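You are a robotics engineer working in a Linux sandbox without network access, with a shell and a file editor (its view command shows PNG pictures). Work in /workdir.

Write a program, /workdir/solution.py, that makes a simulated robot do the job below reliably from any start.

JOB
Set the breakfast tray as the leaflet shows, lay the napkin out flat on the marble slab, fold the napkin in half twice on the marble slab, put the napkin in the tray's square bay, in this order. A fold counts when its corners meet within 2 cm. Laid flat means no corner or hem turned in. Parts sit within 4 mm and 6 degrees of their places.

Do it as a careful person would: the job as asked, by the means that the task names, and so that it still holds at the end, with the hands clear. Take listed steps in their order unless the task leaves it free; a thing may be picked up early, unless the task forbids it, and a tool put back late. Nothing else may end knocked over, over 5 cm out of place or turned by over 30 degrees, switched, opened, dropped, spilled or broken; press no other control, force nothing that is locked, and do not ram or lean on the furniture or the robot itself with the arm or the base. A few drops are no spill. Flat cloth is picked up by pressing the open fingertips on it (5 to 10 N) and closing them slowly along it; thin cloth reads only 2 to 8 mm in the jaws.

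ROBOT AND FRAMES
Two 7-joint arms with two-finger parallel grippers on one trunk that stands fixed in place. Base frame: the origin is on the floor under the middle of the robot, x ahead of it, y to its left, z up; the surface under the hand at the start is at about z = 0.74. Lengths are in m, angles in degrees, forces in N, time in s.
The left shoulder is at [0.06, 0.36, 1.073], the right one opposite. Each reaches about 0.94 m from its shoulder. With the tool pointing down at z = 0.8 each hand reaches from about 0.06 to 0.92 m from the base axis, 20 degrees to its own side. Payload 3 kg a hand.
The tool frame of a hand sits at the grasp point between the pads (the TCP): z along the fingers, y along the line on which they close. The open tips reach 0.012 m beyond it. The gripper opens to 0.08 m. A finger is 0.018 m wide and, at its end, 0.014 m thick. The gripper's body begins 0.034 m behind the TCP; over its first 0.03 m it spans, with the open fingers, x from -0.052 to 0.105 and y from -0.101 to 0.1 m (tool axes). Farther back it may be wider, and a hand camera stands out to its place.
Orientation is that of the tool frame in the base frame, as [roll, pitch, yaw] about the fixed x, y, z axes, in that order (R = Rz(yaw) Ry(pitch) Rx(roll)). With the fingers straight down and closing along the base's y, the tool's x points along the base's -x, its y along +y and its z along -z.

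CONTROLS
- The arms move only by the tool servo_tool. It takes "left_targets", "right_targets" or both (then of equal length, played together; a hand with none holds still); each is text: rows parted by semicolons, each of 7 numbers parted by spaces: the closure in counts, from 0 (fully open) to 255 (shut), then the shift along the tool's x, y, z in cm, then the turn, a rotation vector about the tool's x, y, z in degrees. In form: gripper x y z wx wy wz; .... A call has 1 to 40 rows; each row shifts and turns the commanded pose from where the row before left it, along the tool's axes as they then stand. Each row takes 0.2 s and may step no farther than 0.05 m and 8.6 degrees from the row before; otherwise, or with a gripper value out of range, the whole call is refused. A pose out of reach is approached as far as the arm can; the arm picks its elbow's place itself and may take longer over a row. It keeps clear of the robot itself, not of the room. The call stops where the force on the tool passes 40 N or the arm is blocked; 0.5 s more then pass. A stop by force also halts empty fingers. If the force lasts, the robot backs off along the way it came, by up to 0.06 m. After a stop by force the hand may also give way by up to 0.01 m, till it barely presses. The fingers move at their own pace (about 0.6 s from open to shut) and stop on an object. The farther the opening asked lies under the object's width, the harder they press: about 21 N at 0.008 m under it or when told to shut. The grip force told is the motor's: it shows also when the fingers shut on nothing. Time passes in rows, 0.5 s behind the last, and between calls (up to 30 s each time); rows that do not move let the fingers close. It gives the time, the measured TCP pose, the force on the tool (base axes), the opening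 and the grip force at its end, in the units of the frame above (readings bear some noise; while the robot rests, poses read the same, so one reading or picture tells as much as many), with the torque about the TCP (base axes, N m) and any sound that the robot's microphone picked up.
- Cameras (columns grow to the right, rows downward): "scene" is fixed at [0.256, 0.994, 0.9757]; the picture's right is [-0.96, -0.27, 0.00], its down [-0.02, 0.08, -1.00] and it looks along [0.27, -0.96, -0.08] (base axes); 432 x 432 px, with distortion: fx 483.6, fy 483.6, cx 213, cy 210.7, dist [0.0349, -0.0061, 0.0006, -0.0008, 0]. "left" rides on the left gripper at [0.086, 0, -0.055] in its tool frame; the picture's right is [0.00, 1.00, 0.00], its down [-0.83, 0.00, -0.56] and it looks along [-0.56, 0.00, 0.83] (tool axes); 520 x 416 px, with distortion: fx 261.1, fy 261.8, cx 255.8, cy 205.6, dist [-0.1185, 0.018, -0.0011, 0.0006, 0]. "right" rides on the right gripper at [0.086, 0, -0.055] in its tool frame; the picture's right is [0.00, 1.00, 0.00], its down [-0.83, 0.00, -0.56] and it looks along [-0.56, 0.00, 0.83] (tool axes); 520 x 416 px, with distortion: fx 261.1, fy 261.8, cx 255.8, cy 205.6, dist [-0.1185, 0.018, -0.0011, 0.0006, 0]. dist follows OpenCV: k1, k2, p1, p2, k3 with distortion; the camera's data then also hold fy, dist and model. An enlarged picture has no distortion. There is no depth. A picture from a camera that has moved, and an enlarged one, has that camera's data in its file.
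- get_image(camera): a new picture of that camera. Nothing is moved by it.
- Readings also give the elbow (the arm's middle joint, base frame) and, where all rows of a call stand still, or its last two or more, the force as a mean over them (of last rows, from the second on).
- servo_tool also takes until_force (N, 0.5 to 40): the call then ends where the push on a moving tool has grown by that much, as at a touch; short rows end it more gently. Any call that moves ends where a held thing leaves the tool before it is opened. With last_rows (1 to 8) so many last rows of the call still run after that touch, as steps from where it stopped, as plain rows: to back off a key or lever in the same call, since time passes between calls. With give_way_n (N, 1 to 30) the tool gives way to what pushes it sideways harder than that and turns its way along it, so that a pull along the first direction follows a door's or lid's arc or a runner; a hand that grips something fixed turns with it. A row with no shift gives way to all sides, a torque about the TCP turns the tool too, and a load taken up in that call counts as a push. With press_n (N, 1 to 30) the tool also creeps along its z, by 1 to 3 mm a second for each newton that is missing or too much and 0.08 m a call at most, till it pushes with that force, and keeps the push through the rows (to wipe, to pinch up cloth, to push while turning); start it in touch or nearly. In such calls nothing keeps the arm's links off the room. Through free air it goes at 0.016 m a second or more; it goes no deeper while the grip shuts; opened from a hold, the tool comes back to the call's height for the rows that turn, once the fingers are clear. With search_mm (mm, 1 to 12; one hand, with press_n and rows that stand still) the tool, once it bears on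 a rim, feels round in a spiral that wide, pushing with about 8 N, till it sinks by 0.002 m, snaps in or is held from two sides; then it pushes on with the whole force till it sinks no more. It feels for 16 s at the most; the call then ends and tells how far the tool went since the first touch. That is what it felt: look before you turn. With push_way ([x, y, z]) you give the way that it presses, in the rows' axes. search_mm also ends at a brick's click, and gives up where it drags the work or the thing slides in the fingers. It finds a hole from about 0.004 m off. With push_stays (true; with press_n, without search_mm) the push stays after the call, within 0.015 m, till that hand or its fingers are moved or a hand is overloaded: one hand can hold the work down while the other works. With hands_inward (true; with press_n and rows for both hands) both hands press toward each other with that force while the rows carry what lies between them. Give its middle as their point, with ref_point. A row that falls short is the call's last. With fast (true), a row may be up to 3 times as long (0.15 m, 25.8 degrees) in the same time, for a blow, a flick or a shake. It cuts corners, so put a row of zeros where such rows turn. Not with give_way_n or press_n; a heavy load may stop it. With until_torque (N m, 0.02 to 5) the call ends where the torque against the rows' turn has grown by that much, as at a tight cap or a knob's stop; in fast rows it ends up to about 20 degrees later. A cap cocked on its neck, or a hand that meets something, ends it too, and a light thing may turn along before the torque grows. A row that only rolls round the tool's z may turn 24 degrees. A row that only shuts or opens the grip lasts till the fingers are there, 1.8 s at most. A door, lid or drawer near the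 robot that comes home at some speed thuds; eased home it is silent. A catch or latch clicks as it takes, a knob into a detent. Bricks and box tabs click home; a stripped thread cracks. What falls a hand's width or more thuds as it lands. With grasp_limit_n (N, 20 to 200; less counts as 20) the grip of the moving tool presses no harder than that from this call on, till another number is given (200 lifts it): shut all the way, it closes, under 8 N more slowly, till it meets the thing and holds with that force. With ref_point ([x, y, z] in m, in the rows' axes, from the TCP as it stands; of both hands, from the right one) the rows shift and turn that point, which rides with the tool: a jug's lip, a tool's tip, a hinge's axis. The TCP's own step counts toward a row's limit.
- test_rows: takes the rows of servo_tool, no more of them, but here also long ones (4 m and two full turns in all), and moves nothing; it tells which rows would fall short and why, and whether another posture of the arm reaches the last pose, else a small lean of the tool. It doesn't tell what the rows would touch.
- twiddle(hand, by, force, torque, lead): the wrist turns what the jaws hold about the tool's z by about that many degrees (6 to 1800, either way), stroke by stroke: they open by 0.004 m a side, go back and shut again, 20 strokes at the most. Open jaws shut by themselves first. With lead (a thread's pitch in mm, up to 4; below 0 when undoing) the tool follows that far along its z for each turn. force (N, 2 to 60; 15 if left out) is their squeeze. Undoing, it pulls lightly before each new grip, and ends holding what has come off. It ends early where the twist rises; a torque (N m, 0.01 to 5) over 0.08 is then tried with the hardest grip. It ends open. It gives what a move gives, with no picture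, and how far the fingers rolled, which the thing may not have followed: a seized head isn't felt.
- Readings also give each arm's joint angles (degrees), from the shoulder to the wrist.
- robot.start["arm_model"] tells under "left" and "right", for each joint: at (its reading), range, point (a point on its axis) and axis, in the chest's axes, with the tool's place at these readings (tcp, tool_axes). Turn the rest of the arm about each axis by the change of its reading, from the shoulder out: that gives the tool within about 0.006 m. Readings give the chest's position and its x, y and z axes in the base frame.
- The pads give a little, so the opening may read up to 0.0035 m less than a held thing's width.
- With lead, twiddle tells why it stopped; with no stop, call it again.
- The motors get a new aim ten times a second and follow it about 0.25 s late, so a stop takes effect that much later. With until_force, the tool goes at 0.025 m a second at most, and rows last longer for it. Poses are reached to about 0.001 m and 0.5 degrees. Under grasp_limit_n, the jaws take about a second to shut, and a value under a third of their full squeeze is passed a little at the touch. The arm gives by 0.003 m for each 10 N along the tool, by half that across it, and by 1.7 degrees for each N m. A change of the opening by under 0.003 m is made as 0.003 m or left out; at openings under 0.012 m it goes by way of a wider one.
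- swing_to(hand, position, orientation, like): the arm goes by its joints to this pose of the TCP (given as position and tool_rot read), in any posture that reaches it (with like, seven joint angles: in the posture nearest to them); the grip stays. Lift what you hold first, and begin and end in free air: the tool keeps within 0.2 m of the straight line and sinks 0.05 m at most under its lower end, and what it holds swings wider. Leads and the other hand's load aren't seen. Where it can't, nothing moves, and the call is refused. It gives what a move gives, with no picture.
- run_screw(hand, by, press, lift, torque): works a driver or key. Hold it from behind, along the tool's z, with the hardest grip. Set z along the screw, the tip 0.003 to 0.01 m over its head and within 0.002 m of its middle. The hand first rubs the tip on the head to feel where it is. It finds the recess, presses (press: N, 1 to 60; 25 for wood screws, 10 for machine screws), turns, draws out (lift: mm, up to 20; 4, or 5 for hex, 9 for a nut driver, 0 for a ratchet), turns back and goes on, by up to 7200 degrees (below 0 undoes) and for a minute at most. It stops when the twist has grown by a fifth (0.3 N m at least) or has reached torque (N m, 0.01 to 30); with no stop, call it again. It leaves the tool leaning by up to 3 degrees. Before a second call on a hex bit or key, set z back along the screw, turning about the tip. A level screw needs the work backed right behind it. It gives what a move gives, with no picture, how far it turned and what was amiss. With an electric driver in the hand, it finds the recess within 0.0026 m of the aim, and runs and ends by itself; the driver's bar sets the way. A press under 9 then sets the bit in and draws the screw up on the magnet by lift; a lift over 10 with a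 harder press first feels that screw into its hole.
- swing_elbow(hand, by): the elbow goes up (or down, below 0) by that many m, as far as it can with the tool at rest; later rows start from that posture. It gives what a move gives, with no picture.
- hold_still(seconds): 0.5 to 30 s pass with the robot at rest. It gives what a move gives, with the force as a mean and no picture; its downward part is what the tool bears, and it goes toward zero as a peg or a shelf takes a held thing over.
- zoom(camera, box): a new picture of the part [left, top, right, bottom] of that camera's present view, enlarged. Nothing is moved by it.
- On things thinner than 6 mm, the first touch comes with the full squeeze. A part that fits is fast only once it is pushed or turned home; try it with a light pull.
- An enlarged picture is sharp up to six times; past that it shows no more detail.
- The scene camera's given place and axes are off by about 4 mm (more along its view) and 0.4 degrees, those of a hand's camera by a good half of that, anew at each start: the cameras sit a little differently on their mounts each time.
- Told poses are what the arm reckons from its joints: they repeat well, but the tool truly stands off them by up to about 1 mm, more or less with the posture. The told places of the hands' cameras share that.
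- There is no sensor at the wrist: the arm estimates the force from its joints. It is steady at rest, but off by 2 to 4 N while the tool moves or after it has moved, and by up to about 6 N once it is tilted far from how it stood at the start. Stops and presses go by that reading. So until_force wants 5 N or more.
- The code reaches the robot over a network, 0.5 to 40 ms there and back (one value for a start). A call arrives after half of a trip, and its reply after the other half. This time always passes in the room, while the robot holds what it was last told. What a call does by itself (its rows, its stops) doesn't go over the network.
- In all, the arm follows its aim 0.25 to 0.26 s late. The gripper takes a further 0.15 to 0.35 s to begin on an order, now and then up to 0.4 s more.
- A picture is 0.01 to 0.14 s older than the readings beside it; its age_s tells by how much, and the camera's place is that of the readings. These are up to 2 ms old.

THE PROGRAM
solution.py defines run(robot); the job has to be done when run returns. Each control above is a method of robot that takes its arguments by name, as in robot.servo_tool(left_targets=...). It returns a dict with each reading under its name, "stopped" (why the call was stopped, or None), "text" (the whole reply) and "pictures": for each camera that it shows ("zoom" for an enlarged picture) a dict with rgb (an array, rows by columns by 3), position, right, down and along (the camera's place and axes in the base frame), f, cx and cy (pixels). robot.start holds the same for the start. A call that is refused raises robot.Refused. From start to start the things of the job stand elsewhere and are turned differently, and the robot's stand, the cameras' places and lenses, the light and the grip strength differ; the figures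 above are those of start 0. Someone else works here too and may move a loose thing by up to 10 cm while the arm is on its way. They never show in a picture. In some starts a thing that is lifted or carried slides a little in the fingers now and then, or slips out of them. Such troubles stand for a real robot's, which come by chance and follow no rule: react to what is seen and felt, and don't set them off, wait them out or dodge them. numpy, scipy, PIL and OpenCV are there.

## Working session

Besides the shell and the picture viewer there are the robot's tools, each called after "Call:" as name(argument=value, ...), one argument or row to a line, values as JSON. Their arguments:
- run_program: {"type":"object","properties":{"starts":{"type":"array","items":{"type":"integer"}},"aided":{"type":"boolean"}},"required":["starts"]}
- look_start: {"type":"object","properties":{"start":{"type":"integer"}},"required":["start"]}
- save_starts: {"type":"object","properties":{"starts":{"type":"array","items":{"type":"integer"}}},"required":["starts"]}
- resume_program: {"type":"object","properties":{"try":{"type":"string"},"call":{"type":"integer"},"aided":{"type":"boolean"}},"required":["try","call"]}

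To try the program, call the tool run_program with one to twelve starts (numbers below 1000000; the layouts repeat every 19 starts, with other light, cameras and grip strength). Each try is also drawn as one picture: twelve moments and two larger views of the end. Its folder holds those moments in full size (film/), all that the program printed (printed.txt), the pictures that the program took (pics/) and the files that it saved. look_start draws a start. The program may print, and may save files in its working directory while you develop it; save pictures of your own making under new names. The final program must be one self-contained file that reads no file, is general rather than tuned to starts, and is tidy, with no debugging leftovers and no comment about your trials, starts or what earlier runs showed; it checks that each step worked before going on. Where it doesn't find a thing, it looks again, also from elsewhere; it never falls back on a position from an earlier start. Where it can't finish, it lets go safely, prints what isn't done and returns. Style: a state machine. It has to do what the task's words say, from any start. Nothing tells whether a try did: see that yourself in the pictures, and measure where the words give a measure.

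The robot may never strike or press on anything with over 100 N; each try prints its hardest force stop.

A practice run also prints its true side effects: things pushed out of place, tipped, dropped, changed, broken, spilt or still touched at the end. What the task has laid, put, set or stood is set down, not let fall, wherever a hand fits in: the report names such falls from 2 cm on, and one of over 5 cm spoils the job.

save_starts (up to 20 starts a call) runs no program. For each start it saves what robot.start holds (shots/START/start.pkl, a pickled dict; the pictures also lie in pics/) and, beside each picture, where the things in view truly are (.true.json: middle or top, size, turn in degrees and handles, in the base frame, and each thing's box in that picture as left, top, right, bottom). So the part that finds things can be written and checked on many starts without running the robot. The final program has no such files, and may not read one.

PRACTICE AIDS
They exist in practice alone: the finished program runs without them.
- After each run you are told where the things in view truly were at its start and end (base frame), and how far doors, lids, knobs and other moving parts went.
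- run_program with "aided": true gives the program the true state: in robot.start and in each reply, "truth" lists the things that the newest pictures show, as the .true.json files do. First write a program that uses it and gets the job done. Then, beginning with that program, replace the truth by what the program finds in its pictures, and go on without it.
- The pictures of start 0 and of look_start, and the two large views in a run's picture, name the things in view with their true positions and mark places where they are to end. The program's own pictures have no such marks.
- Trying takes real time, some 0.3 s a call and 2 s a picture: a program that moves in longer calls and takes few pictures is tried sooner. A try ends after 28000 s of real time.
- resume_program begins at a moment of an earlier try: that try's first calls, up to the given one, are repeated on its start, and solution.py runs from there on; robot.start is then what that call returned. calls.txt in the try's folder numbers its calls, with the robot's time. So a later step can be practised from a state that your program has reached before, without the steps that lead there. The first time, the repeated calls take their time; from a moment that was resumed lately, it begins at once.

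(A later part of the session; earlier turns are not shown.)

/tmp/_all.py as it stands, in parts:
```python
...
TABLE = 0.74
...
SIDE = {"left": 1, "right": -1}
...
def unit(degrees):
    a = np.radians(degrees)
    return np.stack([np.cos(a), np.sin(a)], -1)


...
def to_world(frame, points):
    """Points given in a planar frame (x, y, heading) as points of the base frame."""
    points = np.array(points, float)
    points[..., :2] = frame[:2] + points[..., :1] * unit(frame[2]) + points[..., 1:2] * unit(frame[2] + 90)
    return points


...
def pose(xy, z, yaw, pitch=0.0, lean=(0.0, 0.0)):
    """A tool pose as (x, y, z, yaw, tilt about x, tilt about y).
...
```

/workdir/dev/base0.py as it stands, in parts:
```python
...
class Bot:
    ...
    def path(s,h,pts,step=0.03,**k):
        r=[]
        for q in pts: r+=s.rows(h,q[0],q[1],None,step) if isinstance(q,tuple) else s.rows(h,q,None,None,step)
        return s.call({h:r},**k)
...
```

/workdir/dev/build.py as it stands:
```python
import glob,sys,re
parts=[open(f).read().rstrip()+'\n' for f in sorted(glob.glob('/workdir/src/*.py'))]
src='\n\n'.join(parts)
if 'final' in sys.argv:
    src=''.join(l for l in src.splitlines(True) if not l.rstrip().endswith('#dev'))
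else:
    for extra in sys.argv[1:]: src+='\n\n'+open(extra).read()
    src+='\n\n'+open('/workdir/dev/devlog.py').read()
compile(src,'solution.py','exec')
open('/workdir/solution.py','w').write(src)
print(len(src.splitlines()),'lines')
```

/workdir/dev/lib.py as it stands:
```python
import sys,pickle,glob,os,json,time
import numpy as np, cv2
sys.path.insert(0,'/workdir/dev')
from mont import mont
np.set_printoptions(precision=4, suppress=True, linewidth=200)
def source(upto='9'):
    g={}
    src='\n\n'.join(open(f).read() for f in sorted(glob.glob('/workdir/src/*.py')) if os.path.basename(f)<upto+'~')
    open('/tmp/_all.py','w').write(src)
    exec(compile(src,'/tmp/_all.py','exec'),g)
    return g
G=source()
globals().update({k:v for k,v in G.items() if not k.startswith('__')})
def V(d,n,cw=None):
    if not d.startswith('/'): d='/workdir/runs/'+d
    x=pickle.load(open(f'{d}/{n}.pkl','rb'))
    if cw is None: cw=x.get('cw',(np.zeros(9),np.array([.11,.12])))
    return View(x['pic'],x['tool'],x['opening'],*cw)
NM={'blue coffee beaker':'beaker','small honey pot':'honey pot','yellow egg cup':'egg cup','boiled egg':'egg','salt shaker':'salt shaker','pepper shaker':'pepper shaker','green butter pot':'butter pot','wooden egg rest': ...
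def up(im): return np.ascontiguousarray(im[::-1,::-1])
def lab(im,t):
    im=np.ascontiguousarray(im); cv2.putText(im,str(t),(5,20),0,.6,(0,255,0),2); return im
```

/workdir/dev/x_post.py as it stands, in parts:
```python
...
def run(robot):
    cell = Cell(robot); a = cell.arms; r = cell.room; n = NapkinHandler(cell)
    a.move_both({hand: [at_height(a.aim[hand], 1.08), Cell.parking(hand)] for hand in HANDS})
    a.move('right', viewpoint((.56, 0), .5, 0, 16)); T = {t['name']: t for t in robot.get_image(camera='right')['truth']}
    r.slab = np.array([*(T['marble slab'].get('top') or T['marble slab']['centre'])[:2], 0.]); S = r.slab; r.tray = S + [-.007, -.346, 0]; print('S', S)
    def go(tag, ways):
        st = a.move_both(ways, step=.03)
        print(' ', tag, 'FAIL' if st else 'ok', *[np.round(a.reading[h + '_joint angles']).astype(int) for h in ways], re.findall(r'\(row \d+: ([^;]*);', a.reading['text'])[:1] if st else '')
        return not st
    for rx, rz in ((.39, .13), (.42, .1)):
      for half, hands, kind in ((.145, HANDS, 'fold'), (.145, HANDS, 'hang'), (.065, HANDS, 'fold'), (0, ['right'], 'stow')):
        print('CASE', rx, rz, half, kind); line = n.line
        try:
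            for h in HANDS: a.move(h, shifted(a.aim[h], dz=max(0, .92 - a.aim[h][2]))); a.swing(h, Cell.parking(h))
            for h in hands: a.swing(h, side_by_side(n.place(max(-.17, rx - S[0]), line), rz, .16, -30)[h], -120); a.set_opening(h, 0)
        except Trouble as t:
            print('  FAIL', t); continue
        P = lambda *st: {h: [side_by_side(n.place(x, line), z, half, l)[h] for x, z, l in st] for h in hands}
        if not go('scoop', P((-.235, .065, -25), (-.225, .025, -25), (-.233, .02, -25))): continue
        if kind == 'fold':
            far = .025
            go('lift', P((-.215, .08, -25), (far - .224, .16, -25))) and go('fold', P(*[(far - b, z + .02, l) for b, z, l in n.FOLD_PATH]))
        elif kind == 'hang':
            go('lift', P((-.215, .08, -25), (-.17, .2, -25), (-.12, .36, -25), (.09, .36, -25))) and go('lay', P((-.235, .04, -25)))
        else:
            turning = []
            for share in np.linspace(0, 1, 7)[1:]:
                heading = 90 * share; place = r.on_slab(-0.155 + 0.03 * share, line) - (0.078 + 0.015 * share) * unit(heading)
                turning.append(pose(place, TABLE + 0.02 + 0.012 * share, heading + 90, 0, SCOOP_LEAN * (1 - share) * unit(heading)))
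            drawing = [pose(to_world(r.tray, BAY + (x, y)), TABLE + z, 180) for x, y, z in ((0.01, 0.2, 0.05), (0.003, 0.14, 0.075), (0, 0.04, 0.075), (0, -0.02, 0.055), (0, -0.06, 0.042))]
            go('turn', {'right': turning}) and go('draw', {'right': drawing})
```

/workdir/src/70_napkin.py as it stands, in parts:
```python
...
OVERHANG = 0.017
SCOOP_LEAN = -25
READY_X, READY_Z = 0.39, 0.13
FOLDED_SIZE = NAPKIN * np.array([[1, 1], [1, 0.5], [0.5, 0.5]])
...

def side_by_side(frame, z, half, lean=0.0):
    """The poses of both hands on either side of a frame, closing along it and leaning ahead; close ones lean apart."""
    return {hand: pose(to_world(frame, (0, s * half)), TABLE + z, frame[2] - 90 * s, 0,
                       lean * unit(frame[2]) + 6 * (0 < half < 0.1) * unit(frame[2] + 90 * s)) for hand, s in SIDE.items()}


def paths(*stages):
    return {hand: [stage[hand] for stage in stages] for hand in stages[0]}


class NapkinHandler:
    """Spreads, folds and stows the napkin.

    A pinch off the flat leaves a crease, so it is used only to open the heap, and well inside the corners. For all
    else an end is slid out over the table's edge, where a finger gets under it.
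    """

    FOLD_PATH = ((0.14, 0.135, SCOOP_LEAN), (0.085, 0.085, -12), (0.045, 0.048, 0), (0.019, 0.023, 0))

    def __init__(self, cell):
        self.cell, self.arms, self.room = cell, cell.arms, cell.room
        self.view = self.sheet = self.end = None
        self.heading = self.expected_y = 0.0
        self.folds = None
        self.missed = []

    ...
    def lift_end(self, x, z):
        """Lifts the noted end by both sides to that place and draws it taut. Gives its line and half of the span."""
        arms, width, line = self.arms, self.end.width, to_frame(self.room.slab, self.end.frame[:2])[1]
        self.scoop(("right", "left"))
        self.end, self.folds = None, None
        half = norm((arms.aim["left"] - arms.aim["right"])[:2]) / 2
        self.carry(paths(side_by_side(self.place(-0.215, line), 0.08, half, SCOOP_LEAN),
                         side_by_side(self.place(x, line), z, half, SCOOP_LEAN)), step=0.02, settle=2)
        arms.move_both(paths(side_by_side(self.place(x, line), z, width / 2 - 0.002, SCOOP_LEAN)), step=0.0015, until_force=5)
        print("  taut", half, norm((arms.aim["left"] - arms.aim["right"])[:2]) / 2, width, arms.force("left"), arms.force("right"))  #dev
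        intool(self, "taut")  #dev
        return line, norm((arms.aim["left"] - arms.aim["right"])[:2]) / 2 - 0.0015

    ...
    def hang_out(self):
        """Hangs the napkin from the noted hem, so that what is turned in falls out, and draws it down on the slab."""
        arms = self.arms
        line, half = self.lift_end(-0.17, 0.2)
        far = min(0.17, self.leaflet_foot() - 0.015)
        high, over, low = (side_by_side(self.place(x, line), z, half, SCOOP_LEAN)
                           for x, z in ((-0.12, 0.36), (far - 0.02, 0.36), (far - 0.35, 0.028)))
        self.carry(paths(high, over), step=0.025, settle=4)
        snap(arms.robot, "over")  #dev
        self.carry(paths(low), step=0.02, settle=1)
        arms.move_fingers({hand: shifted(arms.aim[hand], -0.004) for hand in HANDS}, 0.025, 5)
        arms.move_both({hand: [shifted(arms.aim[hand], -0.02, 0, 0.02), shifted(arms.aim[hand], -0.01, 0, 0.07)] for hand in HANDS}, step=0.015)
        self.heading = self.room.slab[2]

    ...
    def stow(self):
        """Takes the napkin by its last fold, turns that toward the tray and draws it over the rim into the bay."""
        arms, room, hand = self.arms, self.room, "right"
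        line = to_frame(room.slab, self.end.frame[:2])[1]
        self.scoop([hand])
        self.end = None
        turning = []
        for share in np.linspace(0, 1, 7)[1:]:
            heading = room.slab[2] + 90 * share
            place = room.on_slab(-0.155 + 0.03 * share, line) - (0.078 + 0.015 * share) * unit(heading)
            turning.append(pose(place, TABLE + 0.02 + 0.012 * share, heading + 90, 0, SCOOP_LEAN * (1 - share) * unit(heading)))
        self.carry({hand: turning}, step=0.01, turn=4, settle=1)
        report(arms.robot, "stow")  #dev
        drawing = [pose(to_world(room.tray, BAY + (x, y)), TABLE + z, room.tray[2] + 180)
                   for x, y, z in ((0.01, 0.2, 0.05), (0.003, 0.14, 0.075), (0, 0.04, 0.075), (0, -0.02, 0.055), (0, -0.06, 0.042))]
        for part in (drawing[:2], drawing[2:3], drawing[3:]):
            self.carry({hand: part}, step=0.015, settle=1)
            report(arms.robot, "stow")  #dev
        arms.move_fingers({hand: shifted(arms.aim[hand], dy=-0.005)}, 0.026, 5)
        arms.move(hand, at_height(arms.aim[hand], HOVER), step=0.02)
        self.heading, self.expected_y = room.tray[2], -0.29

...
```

```bash
cd /workdir && head -40 runs/050_start0/log.txt | cut -c1-220; echo; head -24 runs/050_start4/log.txt | cut -c1-220;  echo; head -24 runs/050_start2/log.txt | cut -c1-220; cat runs/050_start3/printed.txt; cat runs/050_start3/log.txt; cat dev/ik.py
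```

```text
S [ 0.495 -0.06   0.   ]
CASE 0.39 0.13 0.145 fold
  SWING left [ 0.4198  0.5599  1.0702 -0.1    -0.      0.    ] [-29.6, -23.6, 0.4, 143.3, 0.2, 60.3, -29.3]
  SWING right [ 0.4197 -0.5603  1.0699 -0.0998  0.0997 -0.2002] [-29.5, -23.6, 0.3, 143.3, 0.3, 60.1, -29.3]
  SWING left [  0.3901   0.145    0.8702 -90.0732  -0.143  -29.9998] [10.8, -1.6, 17.1, 157.2, -101.4, 13.2, 36.5]
  SWING right [  0.3898  -0.1749   0.87    90.1534  -0.1293 -29.9003] [32.9, -3.2, -9.9, 159.1, -107.5, 12.4, 37.6]
  scoop ok [  24   16   22  160 -119   27   72] [  47   14   -3  161 -128   21   83] 
  lift ok [ 30 -21  13 174 -56  15   6] [ 149   32 -111  157 -134  -20   90] 
SHORT left [-0.0252 -0.0001  0.0248  0.      0.      0.2   ] [  0.501   0.13    0.783 -90.      0.      0.   ] ['left_joint angles: [7.6, 19.6, 18.7, 141.0, -17.1, 21.4, -48.7]', 'right hand out of reach, approached as f
  fold FAIL [  8  20  19 141 -17  21 -49] [  40   34  -18  113 -163  -33  101] ['joint 5, 6 at its end (1 is at the shoulder)']
CASE 0.39 0.13 0.145 hang
  SWING left [0.4205 0.5591 1.0696 0.     0.     0.1   ] [-29.2, -23.5, 0.3, 143.2, 0.1, 60.3, -29.0]
SHORT right [-0.0017 -0.0008 -0.0937 -0.0058  0.097  -0.5005] [ 0.4658 -0.1607  0.92   89.6838  0.5832 -3.1032] ['right_joint angles: [40.9, 32.1, -18.9, 113.8, -163.4, -33.0, 101.6]', 'right hand out of reach, approache
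  SWING right [ 0.4201 -0.5603  1.0694 -0.1001  0.1002  0.0998] [-29.5, -23.4, 0.4, 143.1, 0.2, 60.4, -29.1]
  SWING left [  0.3893   0.1451   0.8696 -90.0534   0.1815 -29.9001] [11.5, -1.6, 16.6, 157.3, -100.6, 13.6, 35.8]
  SWING right [  0.39    -0.1751   0.8699  90.1538  -0.1287 -30.1003] [36.9, -3.3, -13.9, 159.1, -108.0, 12.7, 38.1]
  scoop ok [  24   16   22  160 -120   26   73] [  45   14   -1  162 -129   21   82] 
  lift ok [ 44  -7 -18 129 -21  36 -50] [ 75 -14 -51 131 -32  38 -45] 
  lay ok [  42   10    5  161 -116   21   71] [  67   10  -23  163 -126   17   80] 
CASE 0.39 0.13 0.065 fold
  SWING left [ 0.4203  0.5601  1.07   -0.2     0.2    -0.0007] [-29.4, -23.5, 0.4, 143.3, 0.0, 60.2, -29.2]
  SWING right [ 0.4202 -0.5597  1.0699  0.1005 -0.3003  0.1995] [-29.5, -23.5, 0.6, 143.2, -0.2, 60.4, -28.9]
  SWING left [  0.39     0.1452   0.8701 -90.1269   0.0381 -30.1001] [11.7, -1.7, 16.3, 157.2, -101.2, 13.5, 36.2]
  SWING right [  0.3895  -0.1748   0.8699  90.1      0.0524 -30.    ] [35.3, -3.2, -12.3, 159.1, -108.0, 12.5, 38.2]
  scoop ok [  27   21   26  151 -116   27   74] [  50   18    2  153 -125   20   86] 
  lift ok [ 27 -10  22 163 -64  12  21] [ 49 -13  -5 166 -73  14  24] 
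  fold ok [  1  33  29 129 -29  21 -37] [ 14  28  16 133  -6  17 -56] 
CASE 0.39 0.13 0 stow
  SWING left [ 0.4203  0.5599  1.0696  0.0998 -0.1998 -0.1003] [-29.8, -23.5, 0.7, 143.3, 0.6, 60.2, -29.3]
  SWING right [ 0.4195 -0.56    1.0696  0.1008  0.3005 -0.2995] [-28.3, -23.7, -0.9, 143.5, 0.0, 60.1, -29.2]
  SWING right [  0.3893  -0.1753   0.8698  90.2462   0.3389 -30.0987] [31.8, -3.2, -9.0, 159.0, -109.2, 12.0, 39.3]
  scoop ok [ 56  21   3 146 -93  22  60] 
  turn ok [  56   36  -23  122 -150  -28   10] 
  draw ok [   1   32  -24  127 -151  -26  -46] 
CASE 0.42 0.1 0.145 fold
  SWING left [ 0.4204  0.5597  1.0697  0.0997 -0.1997 -0.2003] [-29.8, -23.5, 0.7, 143.3, 0.6, 60.2, -29.3]
SHORT right [-0.0018  0.0004 -0.0674 -0.501  -0.4026 -0.2965] [  0.421  -0.466   0.92  180.      0.      0.   ] ['right_joint angles: [4.0, 21.6, -24.6, 128.3, -164.0, -32.5, -32.0]', 'right hand out of reach, approached
  SWING right [ 0.4197 -0.56    1.0699 -0.0001 -0.1    -0.1   ] [-29.5, -23.7, 0.4, 143.4, 0.2, 60.2, -29.2]
  SWING left [  0.4205   0.1448   0.84   -90.1     -0.0527 -30.2   ] [1.5, 8.5, 24.5, 150.5, -111.1, 16.8, 42.9]
  SWING right [  0.4196  -0.1747   0.8399  89.9732   0.0907 -30.    ] [-1.0, 7.0, 22.8, 152.0, -117.9, 14.6, 46.4]

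S [0.545 0.09  0.   ]
CASE 0.39 0.13 0.145 fold
  SWING left [0.4204 0.56   1.07   0.     0.     0.    ] [-29.4, -23.5, 0.3, 143.2, 0.2, 60.3, -29.2]
  SWING right [ 0.4197 -0.5598  1.0698 -0.1999 -0.0997  0.1003] [-29.4, -23.5, 0.4, 143.3, 0.0, 60.3, -28.9]
  SWING left [  0.3896   0.265    0.8696 -89.946   -0.1811 -30.2001] [23.0, -6.0, -15.3, 160.8, -134.7, 7.1, 50.9]
  SWING right [  0.3896  -0.0552   0.8692  90.1534  -0.1293 -29.9003] [21.3, 5.1, 19.7, 149.4, -84.5, 20.8, 30.0]
  scoop ok [  34   14  -10  162 -155   20   90] [  33   23   16  146 -103   25   58] 
  lift ok [ -33  -21   46  163 -131  -12   57] [ 29  -4  18 155 -58  20  11] 
SHORT left [-0.0398  0.0008  0.0366  0.1079 -0.1917 -4.5004] [  0.551   0.25    0.783 -90.      0.      0.   ] ['left_joint angles: [-152.7, -34.1, 162.1, 111.2, -163.0, -32.7, 88.7]', 'left hand out of reach, approached
  fold FAIL [-153  -34  162  111 -163  -33   89] [  8  31  26 123 -25  31 -39] ['joint 3, 5, 6 at its end (1 is at the shoulder)']
CASE 0.39 0.13 0.145 hang
SHORT left [-0.002  -0.0003 -0.0913 -0.0122  0.3002 -0.4995] [  0.5112   0.2508   0.92   -89.8921  -0.1917  -4.5004] ['left_joint angles: [-151.3, -32.7, 160.8, 112.1, -163.2, -32.9, 89.1]', 'left hand out of reach, appr
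  SWING left [ 0.4201  0.56    1.0696  0.      0.     -0.    ] [-29.8, -23.5, 0.7, 143.3, 0.3, 60.2, -29.3]
  SWING right [ 0.4208 -0.5588  1.07    0.1999  0.0997  0.1003] [-29.0, -23.5, 0.1, 143.1, 0.1, 60.4, -29.0]
  SWING left [  0.39     0.2648   0.8704 -90.1     -0.0522 -29.9   ] [24.0, -6.2, -16.6, 161.0, -132.6, 7.0, 48.3]
  SWING right [  0.3902  -0.0559   0.8701  89.7732  -0.014  -30.0001] [11.8, 5.4, 29.0, 149.4, -85.2, 21.6, 30.7]
  scoop ok [  35   14  -10  162 -155   20   90] [  22   24   27  146 -104   29   56] 
SHORT left [-0.2321  0.0006 -0.0729  0.1     0.0438 -0.1   ] [  0.635   0.25    1.1   -90.      0.    -25.   ] ['left_joint angles: [-28.0, -22.9, 41.3, 140.8, -163.6, -33.0, 92.5]', 'left hand out of reach, approached a
  lift FAIL [ -28  -23   41  141 -164  -33   92] [ 27 -19  19 147 -20  35 -29] ['joint 5, 6 at its end (1 is at the shoulder)']
CASE 0.39 0.13 0.065 fold
  SWING left [ 0.4205  0.5601  1.0703  0.0001  0.1    -0.1   ] [-29.4, -23.5, 0.4, 143.3, 0.1, 60.1, -29.1]
  SWING right [ 0.4205 -0.5591  1.0701  0.     -0.1     0.    ] [-29.4, -23.6, 0.5, 143.3, 0.2, 60.3, -29.1]
  SWING left [  0.3899   0.2651   0.8703 -89.873   -0.0379 -30.2001] [24.3, -6.3, -16.8, 161.1, -133.4, 7.4, 49.5]
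  SWING right [  0.3904  -0.0546   0.8697  89.9462   0.1813 -30.1001] [19.7, 5.3, 21.2, 149.2, -85.3, 20.8, 31.0]

S [ 0.545 -0.06   0.   ]
CASE 0.39 0.13 0.145 fold
  SWING left [ 0.4197  0.5595  1.0698  0.     -0.1     0.    ] [-29.9, -23.6, 0.8, 143.3, 0.4, 60.3, -29.3]
  SWING right [ 0.4205 -0.5595  1.0698  0.2    -0.0007  0.2   ] [-29.8, -23.4, 0.8, 143.1, 0.3, 60.4, -29.4]
  SWING left [  0.3899   0.1445   0.8695 -90.      -0.     -29.9   ] [11.5, -1.5, 16.5, 157.1, -100.8, 13.4, 36.0]
  SWING right [  0.39    -0.1743   0.8702  89.8462   0.1287 -30.1003] [32.1, -3.2, -9.0, 159.0, -108.3, 12.3, 38.8]
  scoop ok [  19   18   19  155 -122   24   67] [  42   16   -5  156 -131   19   78] 
  lift ok [ 21 -14  13 167 -63  12   5] [ 40 -16 -12 169 -74  15   8] 
  fold ok [  2  31  20 126 -24  26 -48] [ 19  28   3 130  -4  23 -65] 
CASE 0.39 0.13 0.145 hang
  SWING left [0.4206 0.5596 1.07   0.1    0.1    0.0002] [-30.5, -23.5, 1.5, 143.2, 0.6, 60.2, -29.3]
  SWING right [ 0.4198 -0.5602  1.07    0.0998 -0.0997 -0.2002] [-29.6, -23.7, 0.5, 143.5, 0.3, 60.0, -29.4]
  SWING left [  0.3899   0.145    0.8696 -89.9534   0.2337 -29.8997] [11.2, -1.6, 16.9, 157.2, -100.5, 13.6, 35.9]
  SWING right [  0.3899  -0.1749   0.8696  90.1      0.0524 -30.    ] [31.4, -3.2, -8.5, 159.0, -108.3, 12.3, 38.6]
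  scoop ok [  20   18   19  155 -122   24   67] [  43   16   -5  156 -132   18   78] 
  lift ok [ 36   1 -13 121 -16  36 -56] [ 58  -1 -38 123 -16  35 -58] 
  lay ok [  39   13    0  156 -119   18   67] [  52   12  -15  158 -128   15   75] 
CASE 0.39 0.13 0.065 fold
  SWING left [ 0.4204  0.5605  1.0701  0.     -0.2    -0.    ] [-29.3, -23.4, 0.1, 143.1, 0.3, 60.4, -29.4]
  SWING right [ 0.4198 -0.5595  1.0704  0.0001  0.1    -0.1   ] [-29.3, -23.7, 0.2, 143.3, 0.3, 60.3, -29.2]
  SWING left [  0.3906   0.1445   0.8701 -89.9731  -0.0906 -30.1   ] [9.8, -1.6, 18.2, 157.1, -101.4, 13.3, 36.6]
  SWING right [  0.3896  -0.1744   0.8703  90.1268  -0.0383 -30.0001] [33.9, -3.3, -10.8, 159.1, -107.8, 12.5, 38.0]
  scoop ok [  23   23   23  147 -118   24   69] [  45   20    0  148 -128   17   82] 
  lift ok [ 22  -5  21 158 -67  11  17] [ 46  -8  -8 161 -75  12  20] 
CRASH Traceback (most recent call last):
  File "solution.py", line 2197, in run
    _run(robot)
    ~~~~^^^^^^^
  File "solution.py", line 2147, in run
    r.slab = np.array([*(T['marble slab'].get('top') or T['marble slab']['centre'])[:2], 0.]); S = r.slab; r.tray = S + [-.007, -.346, 0]; print('S', S)
                         ~^^^^^^^^^^^^^^^
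KeyError: 'marble slab'

import sys; sys.path.insert(0,'/workdir/dev')
from lib import *
M=pickle.load(open('/workdir/shots/0/start.pkl','rb'))['arm_model']
def fk(h,q):
    m=M[h]; R=np.eye(3); t=np.zeros(3); pts=[]
    for p,a,d in zip(np.array(m['point']),np.array(m['axis']),np.radians(q-np.array(m['at']))):
        pts.append(R@p+t+[0,0,1.073]); r=Rotation.from_rotvec(a/norm(a)*d).as_matrix(); t=t+R@(p-r@p); R=R@r
    return R@m['tcp']+t+[0,0,1.073],R@np.array(m['tool_axes']).T,pts
def ik(h,p,q0=None):
    lo,hi=np.array(M[h]['range']).T; A=axes(p); aside=float(bearing(p[:2]-SHOULDER[h]))
    q0=np.clip([-aside*SIDE[h],-10,0,150,0,40,p[3]-aside],lo+1,hi-1) if q0 is None else q0
    def f(q):
        x,R,_=fk(h,q); return np.concatenate([(x-p[:3])*1000,Rotation.from_matrix(R@A.T).as_rotvec(degrees=True)*3,q[[2,4]]*.004,[max(q[3]-165,0)*.05]])
    r=optimize.least_squares(f,q0,bounds=(lo,hi)); return r.x,norm(r.fun[:6]),fk(h,r.x)[2]
def edge_pose(hand,x,y,z,g,th,pitch=0):
    p = pose((0, 0), 0, - 90 * SIDE[hand], 0, (-th, -pitch * SIDE[hand]))
    A = axes(p); c = A[:, 1] * np.sign(A[0, 1])
    p[:3] = np.array([x,y,TABLE+z]) + g / 2 * c - TIP * A[:, 2]
    return p
if __name__=='__main__':
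    np.set_printoptions(precision=2,suppress=True)
    print(fk('left',np.array(M['left']['at']))[:2])
    for S,line in (((.545,-.06),-.04),((.49,-.06),-.04),((.49,-.06),-.01),((.54,.089),.04),((.542,-.11),-.06)):
        print('S',S,line)
        for th,pi in ((0,0),(30,0),(30,15),(20,0),(20,15),(15,20)):
            out=[]
            for h in HANDS:
                q,e,P=ik(h,edge_pose(h,S[0]-.225-.015,line+SIDE[h]*.15,-.015,.05,th,pi)); out.append('%s e%.0f w%s'%(np.round(q).astype(int),e,P[4]))
            print(' ',th,pi,*out)
```

```bash
cd /workdir && cat dev/ed.py && python3 - <<'E'
import sys; sys.path.insert(0,'dev')
s=open('src/70_napkin.py').read()
old=s[s.index('def side_by_side'):s.index('def paths')]
new='''def side_by_side(frame, z, half, lean=0.0):
    """The poses of both hands on either side of a frame, closing along it and leaning ahead.

    Close hands lean apart. A hand far out leans inward, so that its wrist stays bent.
    """
    poses = {}
    for hand, s in SIDE.items():
        place = to_world(frame, (0, s * half))
        outward = 6 if 0 < half < 0.1 else -120 * max(s * place[1] - 0.13, 0)
        poses[hand] = pose(place, TABLE + z, frame[2] - 90 * s, 0, lean * unit(frame[2]) + outward * unit(frame[2] + 90 * s))
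    return poses


'''
s=s.replace(old,new)
s=s.replace("SCOOP_LEAN = -25\n","SCOOP_LEAN, CARRY_LEAN = -25, -10\n")
s=s.replace("FOLD_PATH = ((0.14, 0.135, SCOOP_LEAN), (0.085, 0.085, -12),","FOLD_PATH = ((0.14, 0.135, CARRY_LEAN), (0.085, 0.085, CARRY_LEAN),")
s=s.replace('''0.08, half, SCOOP_LEAN),
                         side_by_side(self.place(x, line), z, half, SCOOP_LEAN)), step''','''0.08, half, CARRY_LEAN),
                         side_by_side(self.place(x, line), z, half, CARRY_LEAN)), step''')
s=s.replace("z, width / 2 - 0.002, SCOOP_LEAN))","z, width / 2 - 0.002, CARRY_LEAN))")
s=s.replace('''        high, over, low = (side_by_side(self.place(x, line), z, half, SCOOP_LEAN)
                           for x, z in ((-0.12, 0.36), (far - 0.02, 0.36), (far - 0.35, 0.028)))''','''        high, over = (side_by_side(self.place(x, line), 0.36, half, CARRY_LEAN) for x in (-0.12, far - 0.02))
        low = side_by_side(self.place(far - 0.35, line), 0.028, half, SCOOP_LEAN)''')
s=s.replace("SCOOP_LEAN * (1 - share) * unit(heading)))","SCOOP_LEAN * max(1 - 2 * share, 0) * unit(room.slab[2])))")
open('src/70_napkin.py','w').write(s)
s=open('dev/x_post.py').read()
s=s.replace("for rx, rz in ((.39, .13), (.42, .1)):","for rx, rz in ((.39, .13),):")
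s=s.replace("P((-.215, .08, -25), (far - .224, .16, -25))","P((-.215, .08, -10), (far - .224, .16, -10))")
s=s.replace("P((-.215, .08, -25), (-.17, .2, -25), (-.12, .36, -25), (.09, .36, -25))","P((-.215, .08, -10), (-.17, .2, -10), (-.12, .36, -10), (.09, .36, -10))")
s=s.replace("SCOOP_LEAN * (1 - share) * unit(heading)","SCOOP_LEAN * max(1 - 2 * share, 0) * unit(0)")
open('dev/x_post.py','w').write(s)
E
python3 dev/build.py dev/x_post.py; for s in 0 2 11 15 4 1 10 5 6; do echo "=== $s"; grep -E "turn|draw" runs/050_start$s/log.txt | head -2; done
```

```text
def sub(f,a,b,n=1):
    f='/workdir/src/'+f
    s=open(f).read(); assert a in s,(f,a); open(f,'w').write(s.replace(a,b,n))
def between(f,a,b,new):
    f='/workdir/src/'+f
    s=open(f).read(); i=s.index(a); j=s.index(b,i) if b else len(s); open(f,'w').write(s[:i]+new+s[j:])
2241 lines
=== 0
  turn ok [  56   36  -23  122 -150  -28   10] 
  draw ok [   1   32  -24  127 -151  -26  -46] 
=== 2
  turn ok [  51   40  -22  113 -152  -32    9] 
  draw ok [   2   37  -23  116 -152  -31  -41] 
=== 11
  turn ok [  47   38  -25  119 -148  -30   -1] 
  draw ok [  -6   39  -21  113 -156  -33  -43] 
=== 15
  turn ok [  -4   34   38  135  -51   26 -103] 
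  draw ok [ -47   23   36  149  -48   18 -146] 
=== 4
  turn ok [ -2  40  42 128 -54  32 -98] 
  draw ok [ -46   26   42  148  -54   21 -135] 
=== 1
  turn ok [ -16   35   40  135  -53   27 -111] 
  draw ok [ -58   30   38  138  -47   25 -160] 
=== 10
  turn ok [  -8   40   42  127  -52   32 -106] 
  draw ok [ -48   30   40  140  -50   25 -146] 
=== 5
  turn ok [ -20   41   44  126  -54   34 -115] 
  draw ok [ -58   38   42  128  -50   33 -158] 
=== 6
  turn ok [ -16   41   42  125  -52   34 -114] 
  draw ok [ -52   37   41  130  -49   31 -153] 
```

Call:
run_program(
  starts=[0,11,15,4],
  aided=true,
)

```text
start 0: the program ran to its end; ended at 102 s after 38 calls; force stops 0; side effects: none; picture: runs/051_start0/film.png
truly, at the start (base frame, m): blue coffee beaker middle [0.46, 0.215, 0.773], turned 96.0 degrees; small honey pot middle [0.704, 0.304, 0.766], turned 170.0 degrees; yellow egg cup middle [0.799, 0.211, 0.763], turned -121.0 degrees; boiled egg middle [0.585, 0.213, 0.767], turned -59.0 degrees; salt shaker middle [0.571, 0.343, 0.769], turned -16.0 degrees; pepper shaker middle [0.379, 0.354, 0.769], turned -150.0 degrees; green butter pot middle [0.323, 0.207, 0.754], turned -157.0 degrees; napkin middle [0.409, -0.063, 0.755], its own corners [[0.443, -0.031, 0.741], [0.498, -0.092, 0.759], [0.437, -0.183, 0.741], [0.303, 0.031, 0.743]], 33% lying open; marble slab top [0.495, -0.06, 0.74], turned 90.0 degrees; tray's square bay top [0.421, -0.406, 0.747], turned -90.0 degrees; wooden egg rest middle [0.46, 0.32, 0.749], turned -90.0 degrees; red feeder roof middle [0.525, 0.5, 0.78], turned 0.0 degrees; breakfast leaflet middle [0.738, -0.061, 0.873], turned -94.0 degrees; fat ball middle [0.355, 0.45, 0.781], turned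 -90.0 degrees; breakfast tray middle [0.488, -0.406, 0.756], turned -90.0 degrees; fat ball middle [0.355, 0.53, 0.781], turned -90.0 degrees
truly, at the end (base frame, m): blue coffee beaker middle [0.46, 0.215, 0.773], turned 96.0 degrees; small honey pot middle [0.704, 0.304, 0.766], turned 170.0 degrees; yellow egg cup middle [0.799, 0.211, 0.763], turned -121.0 degrees; boiled egg middle [0.585, 0.213, 0.767], turned -59.0 degrees; salt shaker middle [0.571, 0.343, 0.769], turned -16.0 degrees; pepper shaker middle [0.379, 0.354, 0.769], turned -150.0 degrees; green butter pot middle [0.323, 0.207, 0.754], turned -157.0 degrees; napkin middle [0.415, -0.067, 0.755], its own corners [[0.443, -0.031, 0.741], [0.499, -0.091, 0.758], [0.444, -0.186, 0.741], [0.281, -0.033, 0.743]], 28% lying open; tray's square bay top [0.421, -0.406, 0.747], turned -90.0 degrees; breakfast tray middle [0.488, -0.406, 0.756], turned -90.0 degrees; slotted plant pot middle [0.355, -0.61, 0.771], turned -90.0 degrees; cork stopper middle [0.515, -0.603, 0.765], turned -90.0 degrees; clear sight tube middle [0.585, -0.605, 0.774], turned -90.0 degrees; slotted plant pot middle [0.355, -0.693, 0.771], turned -90.0 degrees; fat ball middle [0.355, 0.53, 0.781], turned -90.0 degrees; fat ball middle [0.355, 0.61, 0.781], turned -90.0 degrees

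start 11: the program ran to its end; ended at 97 s after 38 calls; force stops 0; side effects: none; picture: runs/051_start11/film.png
truly, at the start (base frame, m): blue coffee beaker middle [0.659, 0.195, 0.773], turned -113.0 degrees; small honey pot middle [0.793, 0.238, 0.766], turned 173.0 degrees; yellow egg cup middle [0.545, 0.133, 0.763], turned 20.0 degrees; boiled egg middle [0.455, 0.139, 0.767], turned -95.0 degrees; salt shaker middle [0.344, 0.288, 0.769], turned -51.0 degrees; pepper shaker middle [0.437, 0.24, 0.769], turned -164.0 degrees; green butter pot middle [0.372, 0.205, 0.754], turned -31.0 degrees; napkin middle [0.489, -0.18, 0.757], its own corners [[0.507, -0.141, 0.741], [0.588, -0.185, 0.768], [0.512, -0.279, 0.741], [0.342, -0.117, 0.741]], 36% lying open; marble slab top [0.545, -0.11, 0.74], turned 90.0 degrees; tray's square bay top [0.471, -0.456, 0.747], turned -90.0 degrees; breakfast tray middle [0.538, -0.456, 0.756], turned -90.0 degrees; wooden egg rest middle [0.51, 0.27, 0.749], turned -90.0 degrees; breakfast leaflet middle [0.834, -0.031, 0.873], turned -91.0 degrees; red feeder roof middle [0.575, 0.45, 0.78], turned 0.0 degrees; level float middle [0.49, -0.655, 0.785], turned -90.0 degrees; slotted plant pot middle [0.405, -0.66, 0.771], turned -90.0 degrees
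truly, at the end (base frame, m): blue coffee beaker middle [0.659, 0.195, 0.773], turned -113.0 degrees; small honey pot middle [0.793, 0.238, 0.766], turned 173.0 degrees; yellow egg cup middle [0.545, 0.133, 0.763], turned 20.0 degrees; boiled egg middle [0.455, 0.139, 0.767], turned -95.0 degrees; salt shaker middle [0.344, 0.288, 0.769], turned -51.0 degrees; pepper shaker middle [0.437, 0.24, 0.769], turned -164.0 degrees; green butter pot middle [0.372, 0.205, 0.754], turned -31.0 degrees; napkin middle [0.496, -0.197, 0.755], its own corners [[0.51, -0.144, 0.741], [0.594, -0.183, 0.761], [0.53, -0.286, 0.741], [0.338, -0.204, 0.741]], 36% lying open; marble slab top [0.545, -0.11, 0.74], turned 90.0 degrees; tray's square bay top [0.471, -0.456, 0.747], turned -90.0 degrees; breakfast tray middle [0.538, -0.456, 0.756], turned -90.0 degrees; level float middle [0.49, -0.655, 0.785], turned -90.0 degrees; slotted plant pot middle [0.405, -0.66, 0.771], turned -90.0 degrees; slotted plant pot middle [0.405, -0.743, 0.771], turned -90.0 degrees; fat ball middle [0.405, 0.56, 0.781], turned -90.0 degrees; short roof peg middle [0.4, 0.647, 0.767], turned -90.0 degrees

start 15: the program ran to its end; ended at 97 s after 38 calls; force stops 0; side effects: none; picture: runs/051_start15/film.png
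truly, at the start (base frame, m): blue coffee beaker middle [0.661, 0.289, 0.773], turned -142.0 degrees; small honey pot middle [0.759, 0.391, 0.766], turned 10.0 degrees; yellow egg cup middle [0.574, 0.337, 0.763], turned -82.0 degrees; boiled egg middle [0.626, 0.428, 0.767], turned 114.0 degrees; salt shaker middle [0.39, 0.299, 0.769], turned 5.0 degrees; pepper shaker middle [0.396, 0.397, 0.769], turned -24.0 degrees; green butter pot middle [0.471, 0.315, 0.754], turned -175.0 degrees; napkin middle [0.533, 0.043, 0.756], its own corners [[0.548, 0.079, 0.741], [0.623, 0.043, 0.746], [0.57, -0.077, 0.741], [0.401, 0.103, 0.742]], 35% lying open; marble slab top [0.545, 0.04, 0.74], turned 90.0 degrees; tray's square bay top [0.471, -0.306, 0.747], turned -90.0 degrees; wooden egg rest middle [0.51, 0.42, 0.749], turned -90.0 degrees; breakfast leaflet middle [0.821, 0.035, 0.873], turned -88.0 degrees; breakfast tray middle [0.538, -0.306, 0.756], turned -90.0 degrees; red feeder roof middle [0.575, 0.6, 0.78], turned 0.0 degrees; fat ball middle [0.405, 0.55, 0.781], turned -90.0 degrees
truly, at the end (base frame, m): blue coffee beaker middle [0.661, 0.289, 0.773], turned -142.0 degrees; small honey pot middle [0.759, 0.391, 0.766], turned 10.0 degrees; yellow egg cup middle [0.574, 0.337, 0.763], turned -82.0 degrees; boiled egg middle [0.626, 0.428, 0.767], turned 114.0 degrees; salt shaker middle [0.39, 0.299, 0.769], turned 5.0 degrees; pepper shaker middle [0.396, 0.397, 0.769], turned -24.0 degrees; green butter pot middle [0.471, 0.315, 0.754], turned -175.0 degrees; napkin middle [0.536, 0.043, 0.754], its own corners [[0.548, 0.079, 0.741], [0.624, 0.043, 0.744], [0.568, -0.079, 0.741], [0.4, 0.098, 0.742]], 35% lying open; marble slab top [0.545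, 0.04, 0.74], turned 90.0 degrees; tray's square bay top [0.471, -0.306, 0.747], turned -90.0 degrees; breakfast tray middle [0.538, -0.306, 0.756], turned -90.0 degrees; slotted plant pot middle [0.405, -0.51, 0.771], turned -90.0 degrees; clear sight tube middle [0.635, -0.505, 0.774], turned -90.0 degrees; slotted plant pot middle [0.405, -0.593, 0.771], turned -90.0 degrees; fat ball middle [0.405, 0.55, 0.781], turned -90.0 degrees; fat ball middle [0.405, 0.63, 0.781], turned -90.0 degrees

start 4: the program ran to its end; ended at 97 s after 38 calls; force stops 0; side effects: none; picture: runs/051_start4/film.png
truly, at the start (base frame, m): blue coffee beaker middle [0.742, 0.414, 0.773], turned -73.0 degrees; small honey pot middle [0.644, 0.435, 0.766], turned 94.0 degrees; yellow egg cup middle [0.421, 0.345, 0.763], turned 30.0 degrees; boiled egg middle [0.739, 0.501, 0.767], turned 53.0 degrees; salt shaker middle [0.387, 0.495, 0.769], turned -3.0 degrees; pepper shaker middle [0.602, 0.37, 0.769], turned 33.0 degrees; green butter pot middle [0.365, 0.44, 0.754], turned 70.0 degrees; napkin middle [0.522, 0.062, 0.757], its own corners [[0.542, 0.096, 0.741], [0.621, 0.05, 0.767], [0.554, -0.043, 0.741], [0.385, 0.116, 0.741]], 37% lying open; tray's square bay top [0.471, -0.256, 0.747], turned -90.0 degrees; wooden egg rest middle [0.51, 0.47, 0.749], turned -90.0 degrees; fat ball middle [0.405, 0.6, 0.781], turned -90.0 degrees; breakfast tray middle [0.538, -0.256, 0.756], turned -90.0 degrees
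truly, at the end (base frame, m): blue coffee beaker middle [0.742, 0.414, 0.773], turned -73.0 degrees; small honey pot middle [0.644, 0.435, 0.766], turned 94.0 degrees; yellow egg cup middle [0.421, 0.345, 0.763], turned 30.0 degrees; boiled egg middle [0.739, 0.501, 0.767], turned 53.0 degrees; salt shaker middle [0.387, 0.495, 0.769], turned -3.0 degrees; pepper shaker middle [0.602, 0.37, 0.769], turned 33.0 degrees; green butter pot middle [0.365, 0.44, 0.754], turned 70.0 degrees; napkin middle [0.523, 0.061, 0.756], its own corners [[0.542, 0.096, 0.741], [0.621, 0.05, 0.768], [0.554, -0.043, 0.741], [0.384, 0.118, 0.741]], 38% lying open; tray's square bay top [0.471, -0.256, 0.747], turned -90.0 degrees; breakfast tray middle [0.538, -0.256, 0.756], turned -90.0 degrees; slotted plant pot middle [0.405, -0.46, 0.771], turned -90.0 degrees; clear sight tube middle [0.635, -0.455, 0.774], turned -90.0 degrees; slotted plant pot middle [0.405, -0.543, 0.771], turned -90.0 degrees; fat ball middle [0.405, 0.6, 0.781], turned -90.0 degrees; fat ball middle [0.405, 0.68, 0.781], turned -90.0 degrees; slotted plant pot middle [0.405, -0.626, 0.771], turned -90.0 degrees
```

```bash
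cd /workdir && for s in 0 11 15 4; do echo "=== $s"; grep -v "0.42\|0.419" runs/051_start$s/log.txt | cut -c1-150 | sed 's/SWING \(left\|right\) \[[^]]*\]/\1/'; done
```

```text
=== 0
S [ 0.495 -0.06   0.   ]
CASE 0.39 0.13 0.145 fold
  right [-29.5, -23.6, 0.3, 143.3, 0.1, 60.3, -29.2]
  left [13.8, -2.0, 15.3, 157.8, -96.5, 15.3, 32.5]
  right [5.4, -4.4, 20.8, 160.3, -94.5, 16.2, 27.8]
  scoop ok [  28   16   18  160 -119   25   73] [  17   15   25  163 -118   29   68] 
  lift ok [ 44 -20   0 173 -19  21 -29] [ 59 -25 -23 173 -40  30 -18] 
  fold ok [ 25  25   2 136  -3  19 -60] [ 40  24 -14 138   7  20 -69] 
CASE 0.39 0.13 0.145 hang
  left [16.6, -1.9, 12.4, 157.7, -97.0, 15.4, 32.9]
  right [6.8, -4.4, 19.6, 160.4, -94.6, 16.4, 28.0]
  scoop ok [  29   15   17  160 -119   25   72] [  15   15   27  163 -118   29   67] 
  lift ok [ 40  -1 -15 118  -6  54 -63] [ 45  -3 -22 119 -10  56 -62] 
  lay ok [  34   10   12  162 -116   22   70] [  38    8    6  165 -114   22   66] 
CASE 0.39 0.13 0.065 fold
  left [16.6, -2.0, 12.6, 157.7, -96.9, 15.6, 32.9]
  right [6.3, -4.3, 19.9, 160.3, -94.8, 16.3, 27.9]
  scoop ok [  32   20   21  151 -117   25   76] [  21   20   29  155 -122   27   77] 
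  lift ok [ 31 -11  24 165   0  14 -35] [ 36 -15  16 169   0  14 -38] 
  fold ok [ 12  30  20 130 -13  19 -49] [ 15  28  15 134  -4  17 -58] 
CASE 0.39 0.13 0 stow
  right [5.7, -4.4, 20.3, 160.4, -95.3, 16.0, 28.1]
  scoop ok [ 28  24  30 147 -98  32  58] 
  turn ok [-15  28  42 148 -61  21 -97] 
  draw ok [ -68   21   40  154  -55   16 -156] 
=== 11
S [ 0.545 -0.11   0.   ]
CASE 0.39 0.13 0.145 fold
  left [26.5, 1.8, 9.0, 153.4, -91.5, 17.0, 33.0]
  right [5.3, -7.5, 15.6, 164.0, -94.6, 18.9, 21.9]
  scoop ok [  31   20   14  150 -110   23   62] [  10   15   20  162 -119   28   56] 
  lift ok [ 22  -9  24 160 -10  21 -35] [ 21 -21  10 171 -21  27 -40] 
  fold ok [ 10  34  18 122 -22  28 -46] [ 10  27   7 130 -27  29 -50] 
CASE 0.39 0.13 0.145 hang
  left [-29.6, -23.8, 0.4, 143.5, 0.4, 60.1, -29.5]
  left [26.1, 1.7, 9.4, 153.4, -90.7, 17.2, 32.5]
  right [6.3, -7.7, 14.7, 164.2, -94.2, 19.2, 21.8]
  scoop ok [  31   20   14  150 -111   23   62] [  11   15   19  162 -118   28   56] 
  lift ok [ 17  10  11 104  -8  58 -59] [ 20   3  -2 112 -14  58 -66] 
  lay ok [  29   16   16  152 -107   22   58] [  15    9   15  164 -114   25   52] 
CASE 0.39 0.13 0.065 fold
  left [26.5, 1.7, 9.2, 153.4, -91.1, 17.3, 32.9]
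  right [5.8, -7.6, 15.2, 164.1, -94.1, 19.1, 21.7]
  scoop ok [  34   25   17  141 -108   22   64] [  12   19   24  155 -135   24   78] 
  lift ok [  6   0  45 152 -13  17 -27] [ 36 -14   2 169  -4  13 -48] 
  fold ok [  4  42  30 114 -30  29 -36] [ 19  29   5 129   9  20 -75] 
CASE 0.39 0.13 0 stow
  right [5.2, -7.8, 15.8, 164.2, -93.8, 18.8, 21.1]
  scoop ok [  21   22   25  149 -108   27   59] 
  turn ok [ -20   27   38  147  -57   20 -110] 
  draw ok [ -66   26   36  144  -47   21 -167] 
=== 15
S [0.545 0.04  0.   ]
CASE 0.39 0.13 0.145 fold
  left [5.5, -7.2, 16.5, 163.5, -94.4, 18.1, 22.7]
  right [25.3, 1.0, 8.7, 154.2, -92.9, 16.3, 33.3]
  scoop ok [  10   15   21  161 -118   28   57] [  30   20   14  151 -113   23   63] 
  lift ok [ 21 -20  12 171 -19  26 -40] [ 23 -10  22 162  -9  21 -37] 
  fold ok [  7  28  10 129 -28  29 -48] [ 10  33  17 123 -20  27 -47] 
CASE 0.39 0.13 0.145 hang
  left [5.7, -7.1, 16.4, 163.5, -94.5, 18.3, 23.2]
  right [26.4, 1.1, 7.9, 154.1, -92.7, 16.7, 33.6]
  scoop ok [  10   15   21  161 -118   28   56] [  30   20   13  151 -114   23   63] 
  lift ok [ 19   4   0 112 -13  58 -65] [ 19   9   8 105  -7  57 -61] 
  lay ok [  14    9   17  163 -113   25   52] [  29   15   15  153 -109   22   59] 
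CASE 0.39 0.13 0.065 fold
  left [6.4, -7.1, 15.5, 163.5, -95.3, 18.2, 23.5]
  right [30.6, 1.0, 3.7, 154.3, -91.9, 16.8, 32.6]
  scoop ok [  13   20   25  154 -132   24   76] [  42   24    8  142 -111   19   68] 
  lift ok [ 26 -13  17 168   6  14 -52] [ 16  -2  35 154 -10  16 -30] 
  fold ok [ 10  30  14 128  -4  21 -64] [  8  39  25 116 -22  27 -42] 
CASE 0.39 0.13 0 stow
  right [27.9, 1.0, 6.2, 154.2, -93.5, 16.3, 33.9]
  scoop ok [ 48  28  10 134 -83  26  45] 
  turn ok [  -5   34   39  135  -52   27 -102] 
  draw ok [ -48   23   37  149  -49   18 -145] 
=== 4
S [0.545 0.09  0.   ]
CASE 0.39 0.13 0.145 fold
  left [-6.5, -10.2, 23.1, 166.3, -95.6, 19.7, 18.7]
  right [20.6, 5.1, 20.5, 149.3, -84.6, 21.1, 30.3]
  scoop ok [  -2   14   26  165 -118   33   50] [  27   23   22  146 -103   27   56] 
  lift ok [ 15 -23  11 173 -26  30 -41] [  8  -5  42 155 -10  23 -31] 
  fold ok [  3  27  10 130 -37  32 -44] [  4  39  28 116 -32  33 -36] 
CASE 0.39 0.13 0.145 hang
  left [-6.5, -10.1, 23.1, 166.2, -96.0, 19.7, 19.0]
  right [26.4, 4.9, 14.6, 149.4, -84.3, 20.6, 30.3]
  scoop ok [  -2   14   26  165 -118   33   50] [  32   23   17  146 -104   25   58] 
  lift ok [ 12   2   4 113 -19  60 -66] [ 11  14  22  99 -12  60 -53] 
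  lay ok [   6    8   19  167 -113   28   47] [ 31  19  18 148 -98  24  53] 
CASE 0.39 0.13 0.065 fold
  left [-6.4, -10.1, 23.0, 166.3, -96.2, 19.7, 19.3]
  right [20.4, 5.3, 20.7, 149.3, -84.6, 21.0, 30.1]
  scoop ok [   1   18   29  158 -142   24   79] [  31   29   24  137 -102   27   58] 
  lift ok [ 46 -19 -18 173 -20  15 -43] [ -1   8  53 145 -29  22 -12] 
  fold ok [ 41  29 -18 130  37  24 -98] [  3  47  36 108 -38  34 -29] 
CASE 0.39 0.13 0 stow
  right [27.5, 5.0, 13.5, 149.3, -84.0, 20.6, 30.3]
  scoop ok [ 42  33  20 127 -80  32  41] 
  turn ok [ -4  41  44 128 -56  33 -97] 
  draw ok [ -48   27   44  147  -56   22 -134] 
```

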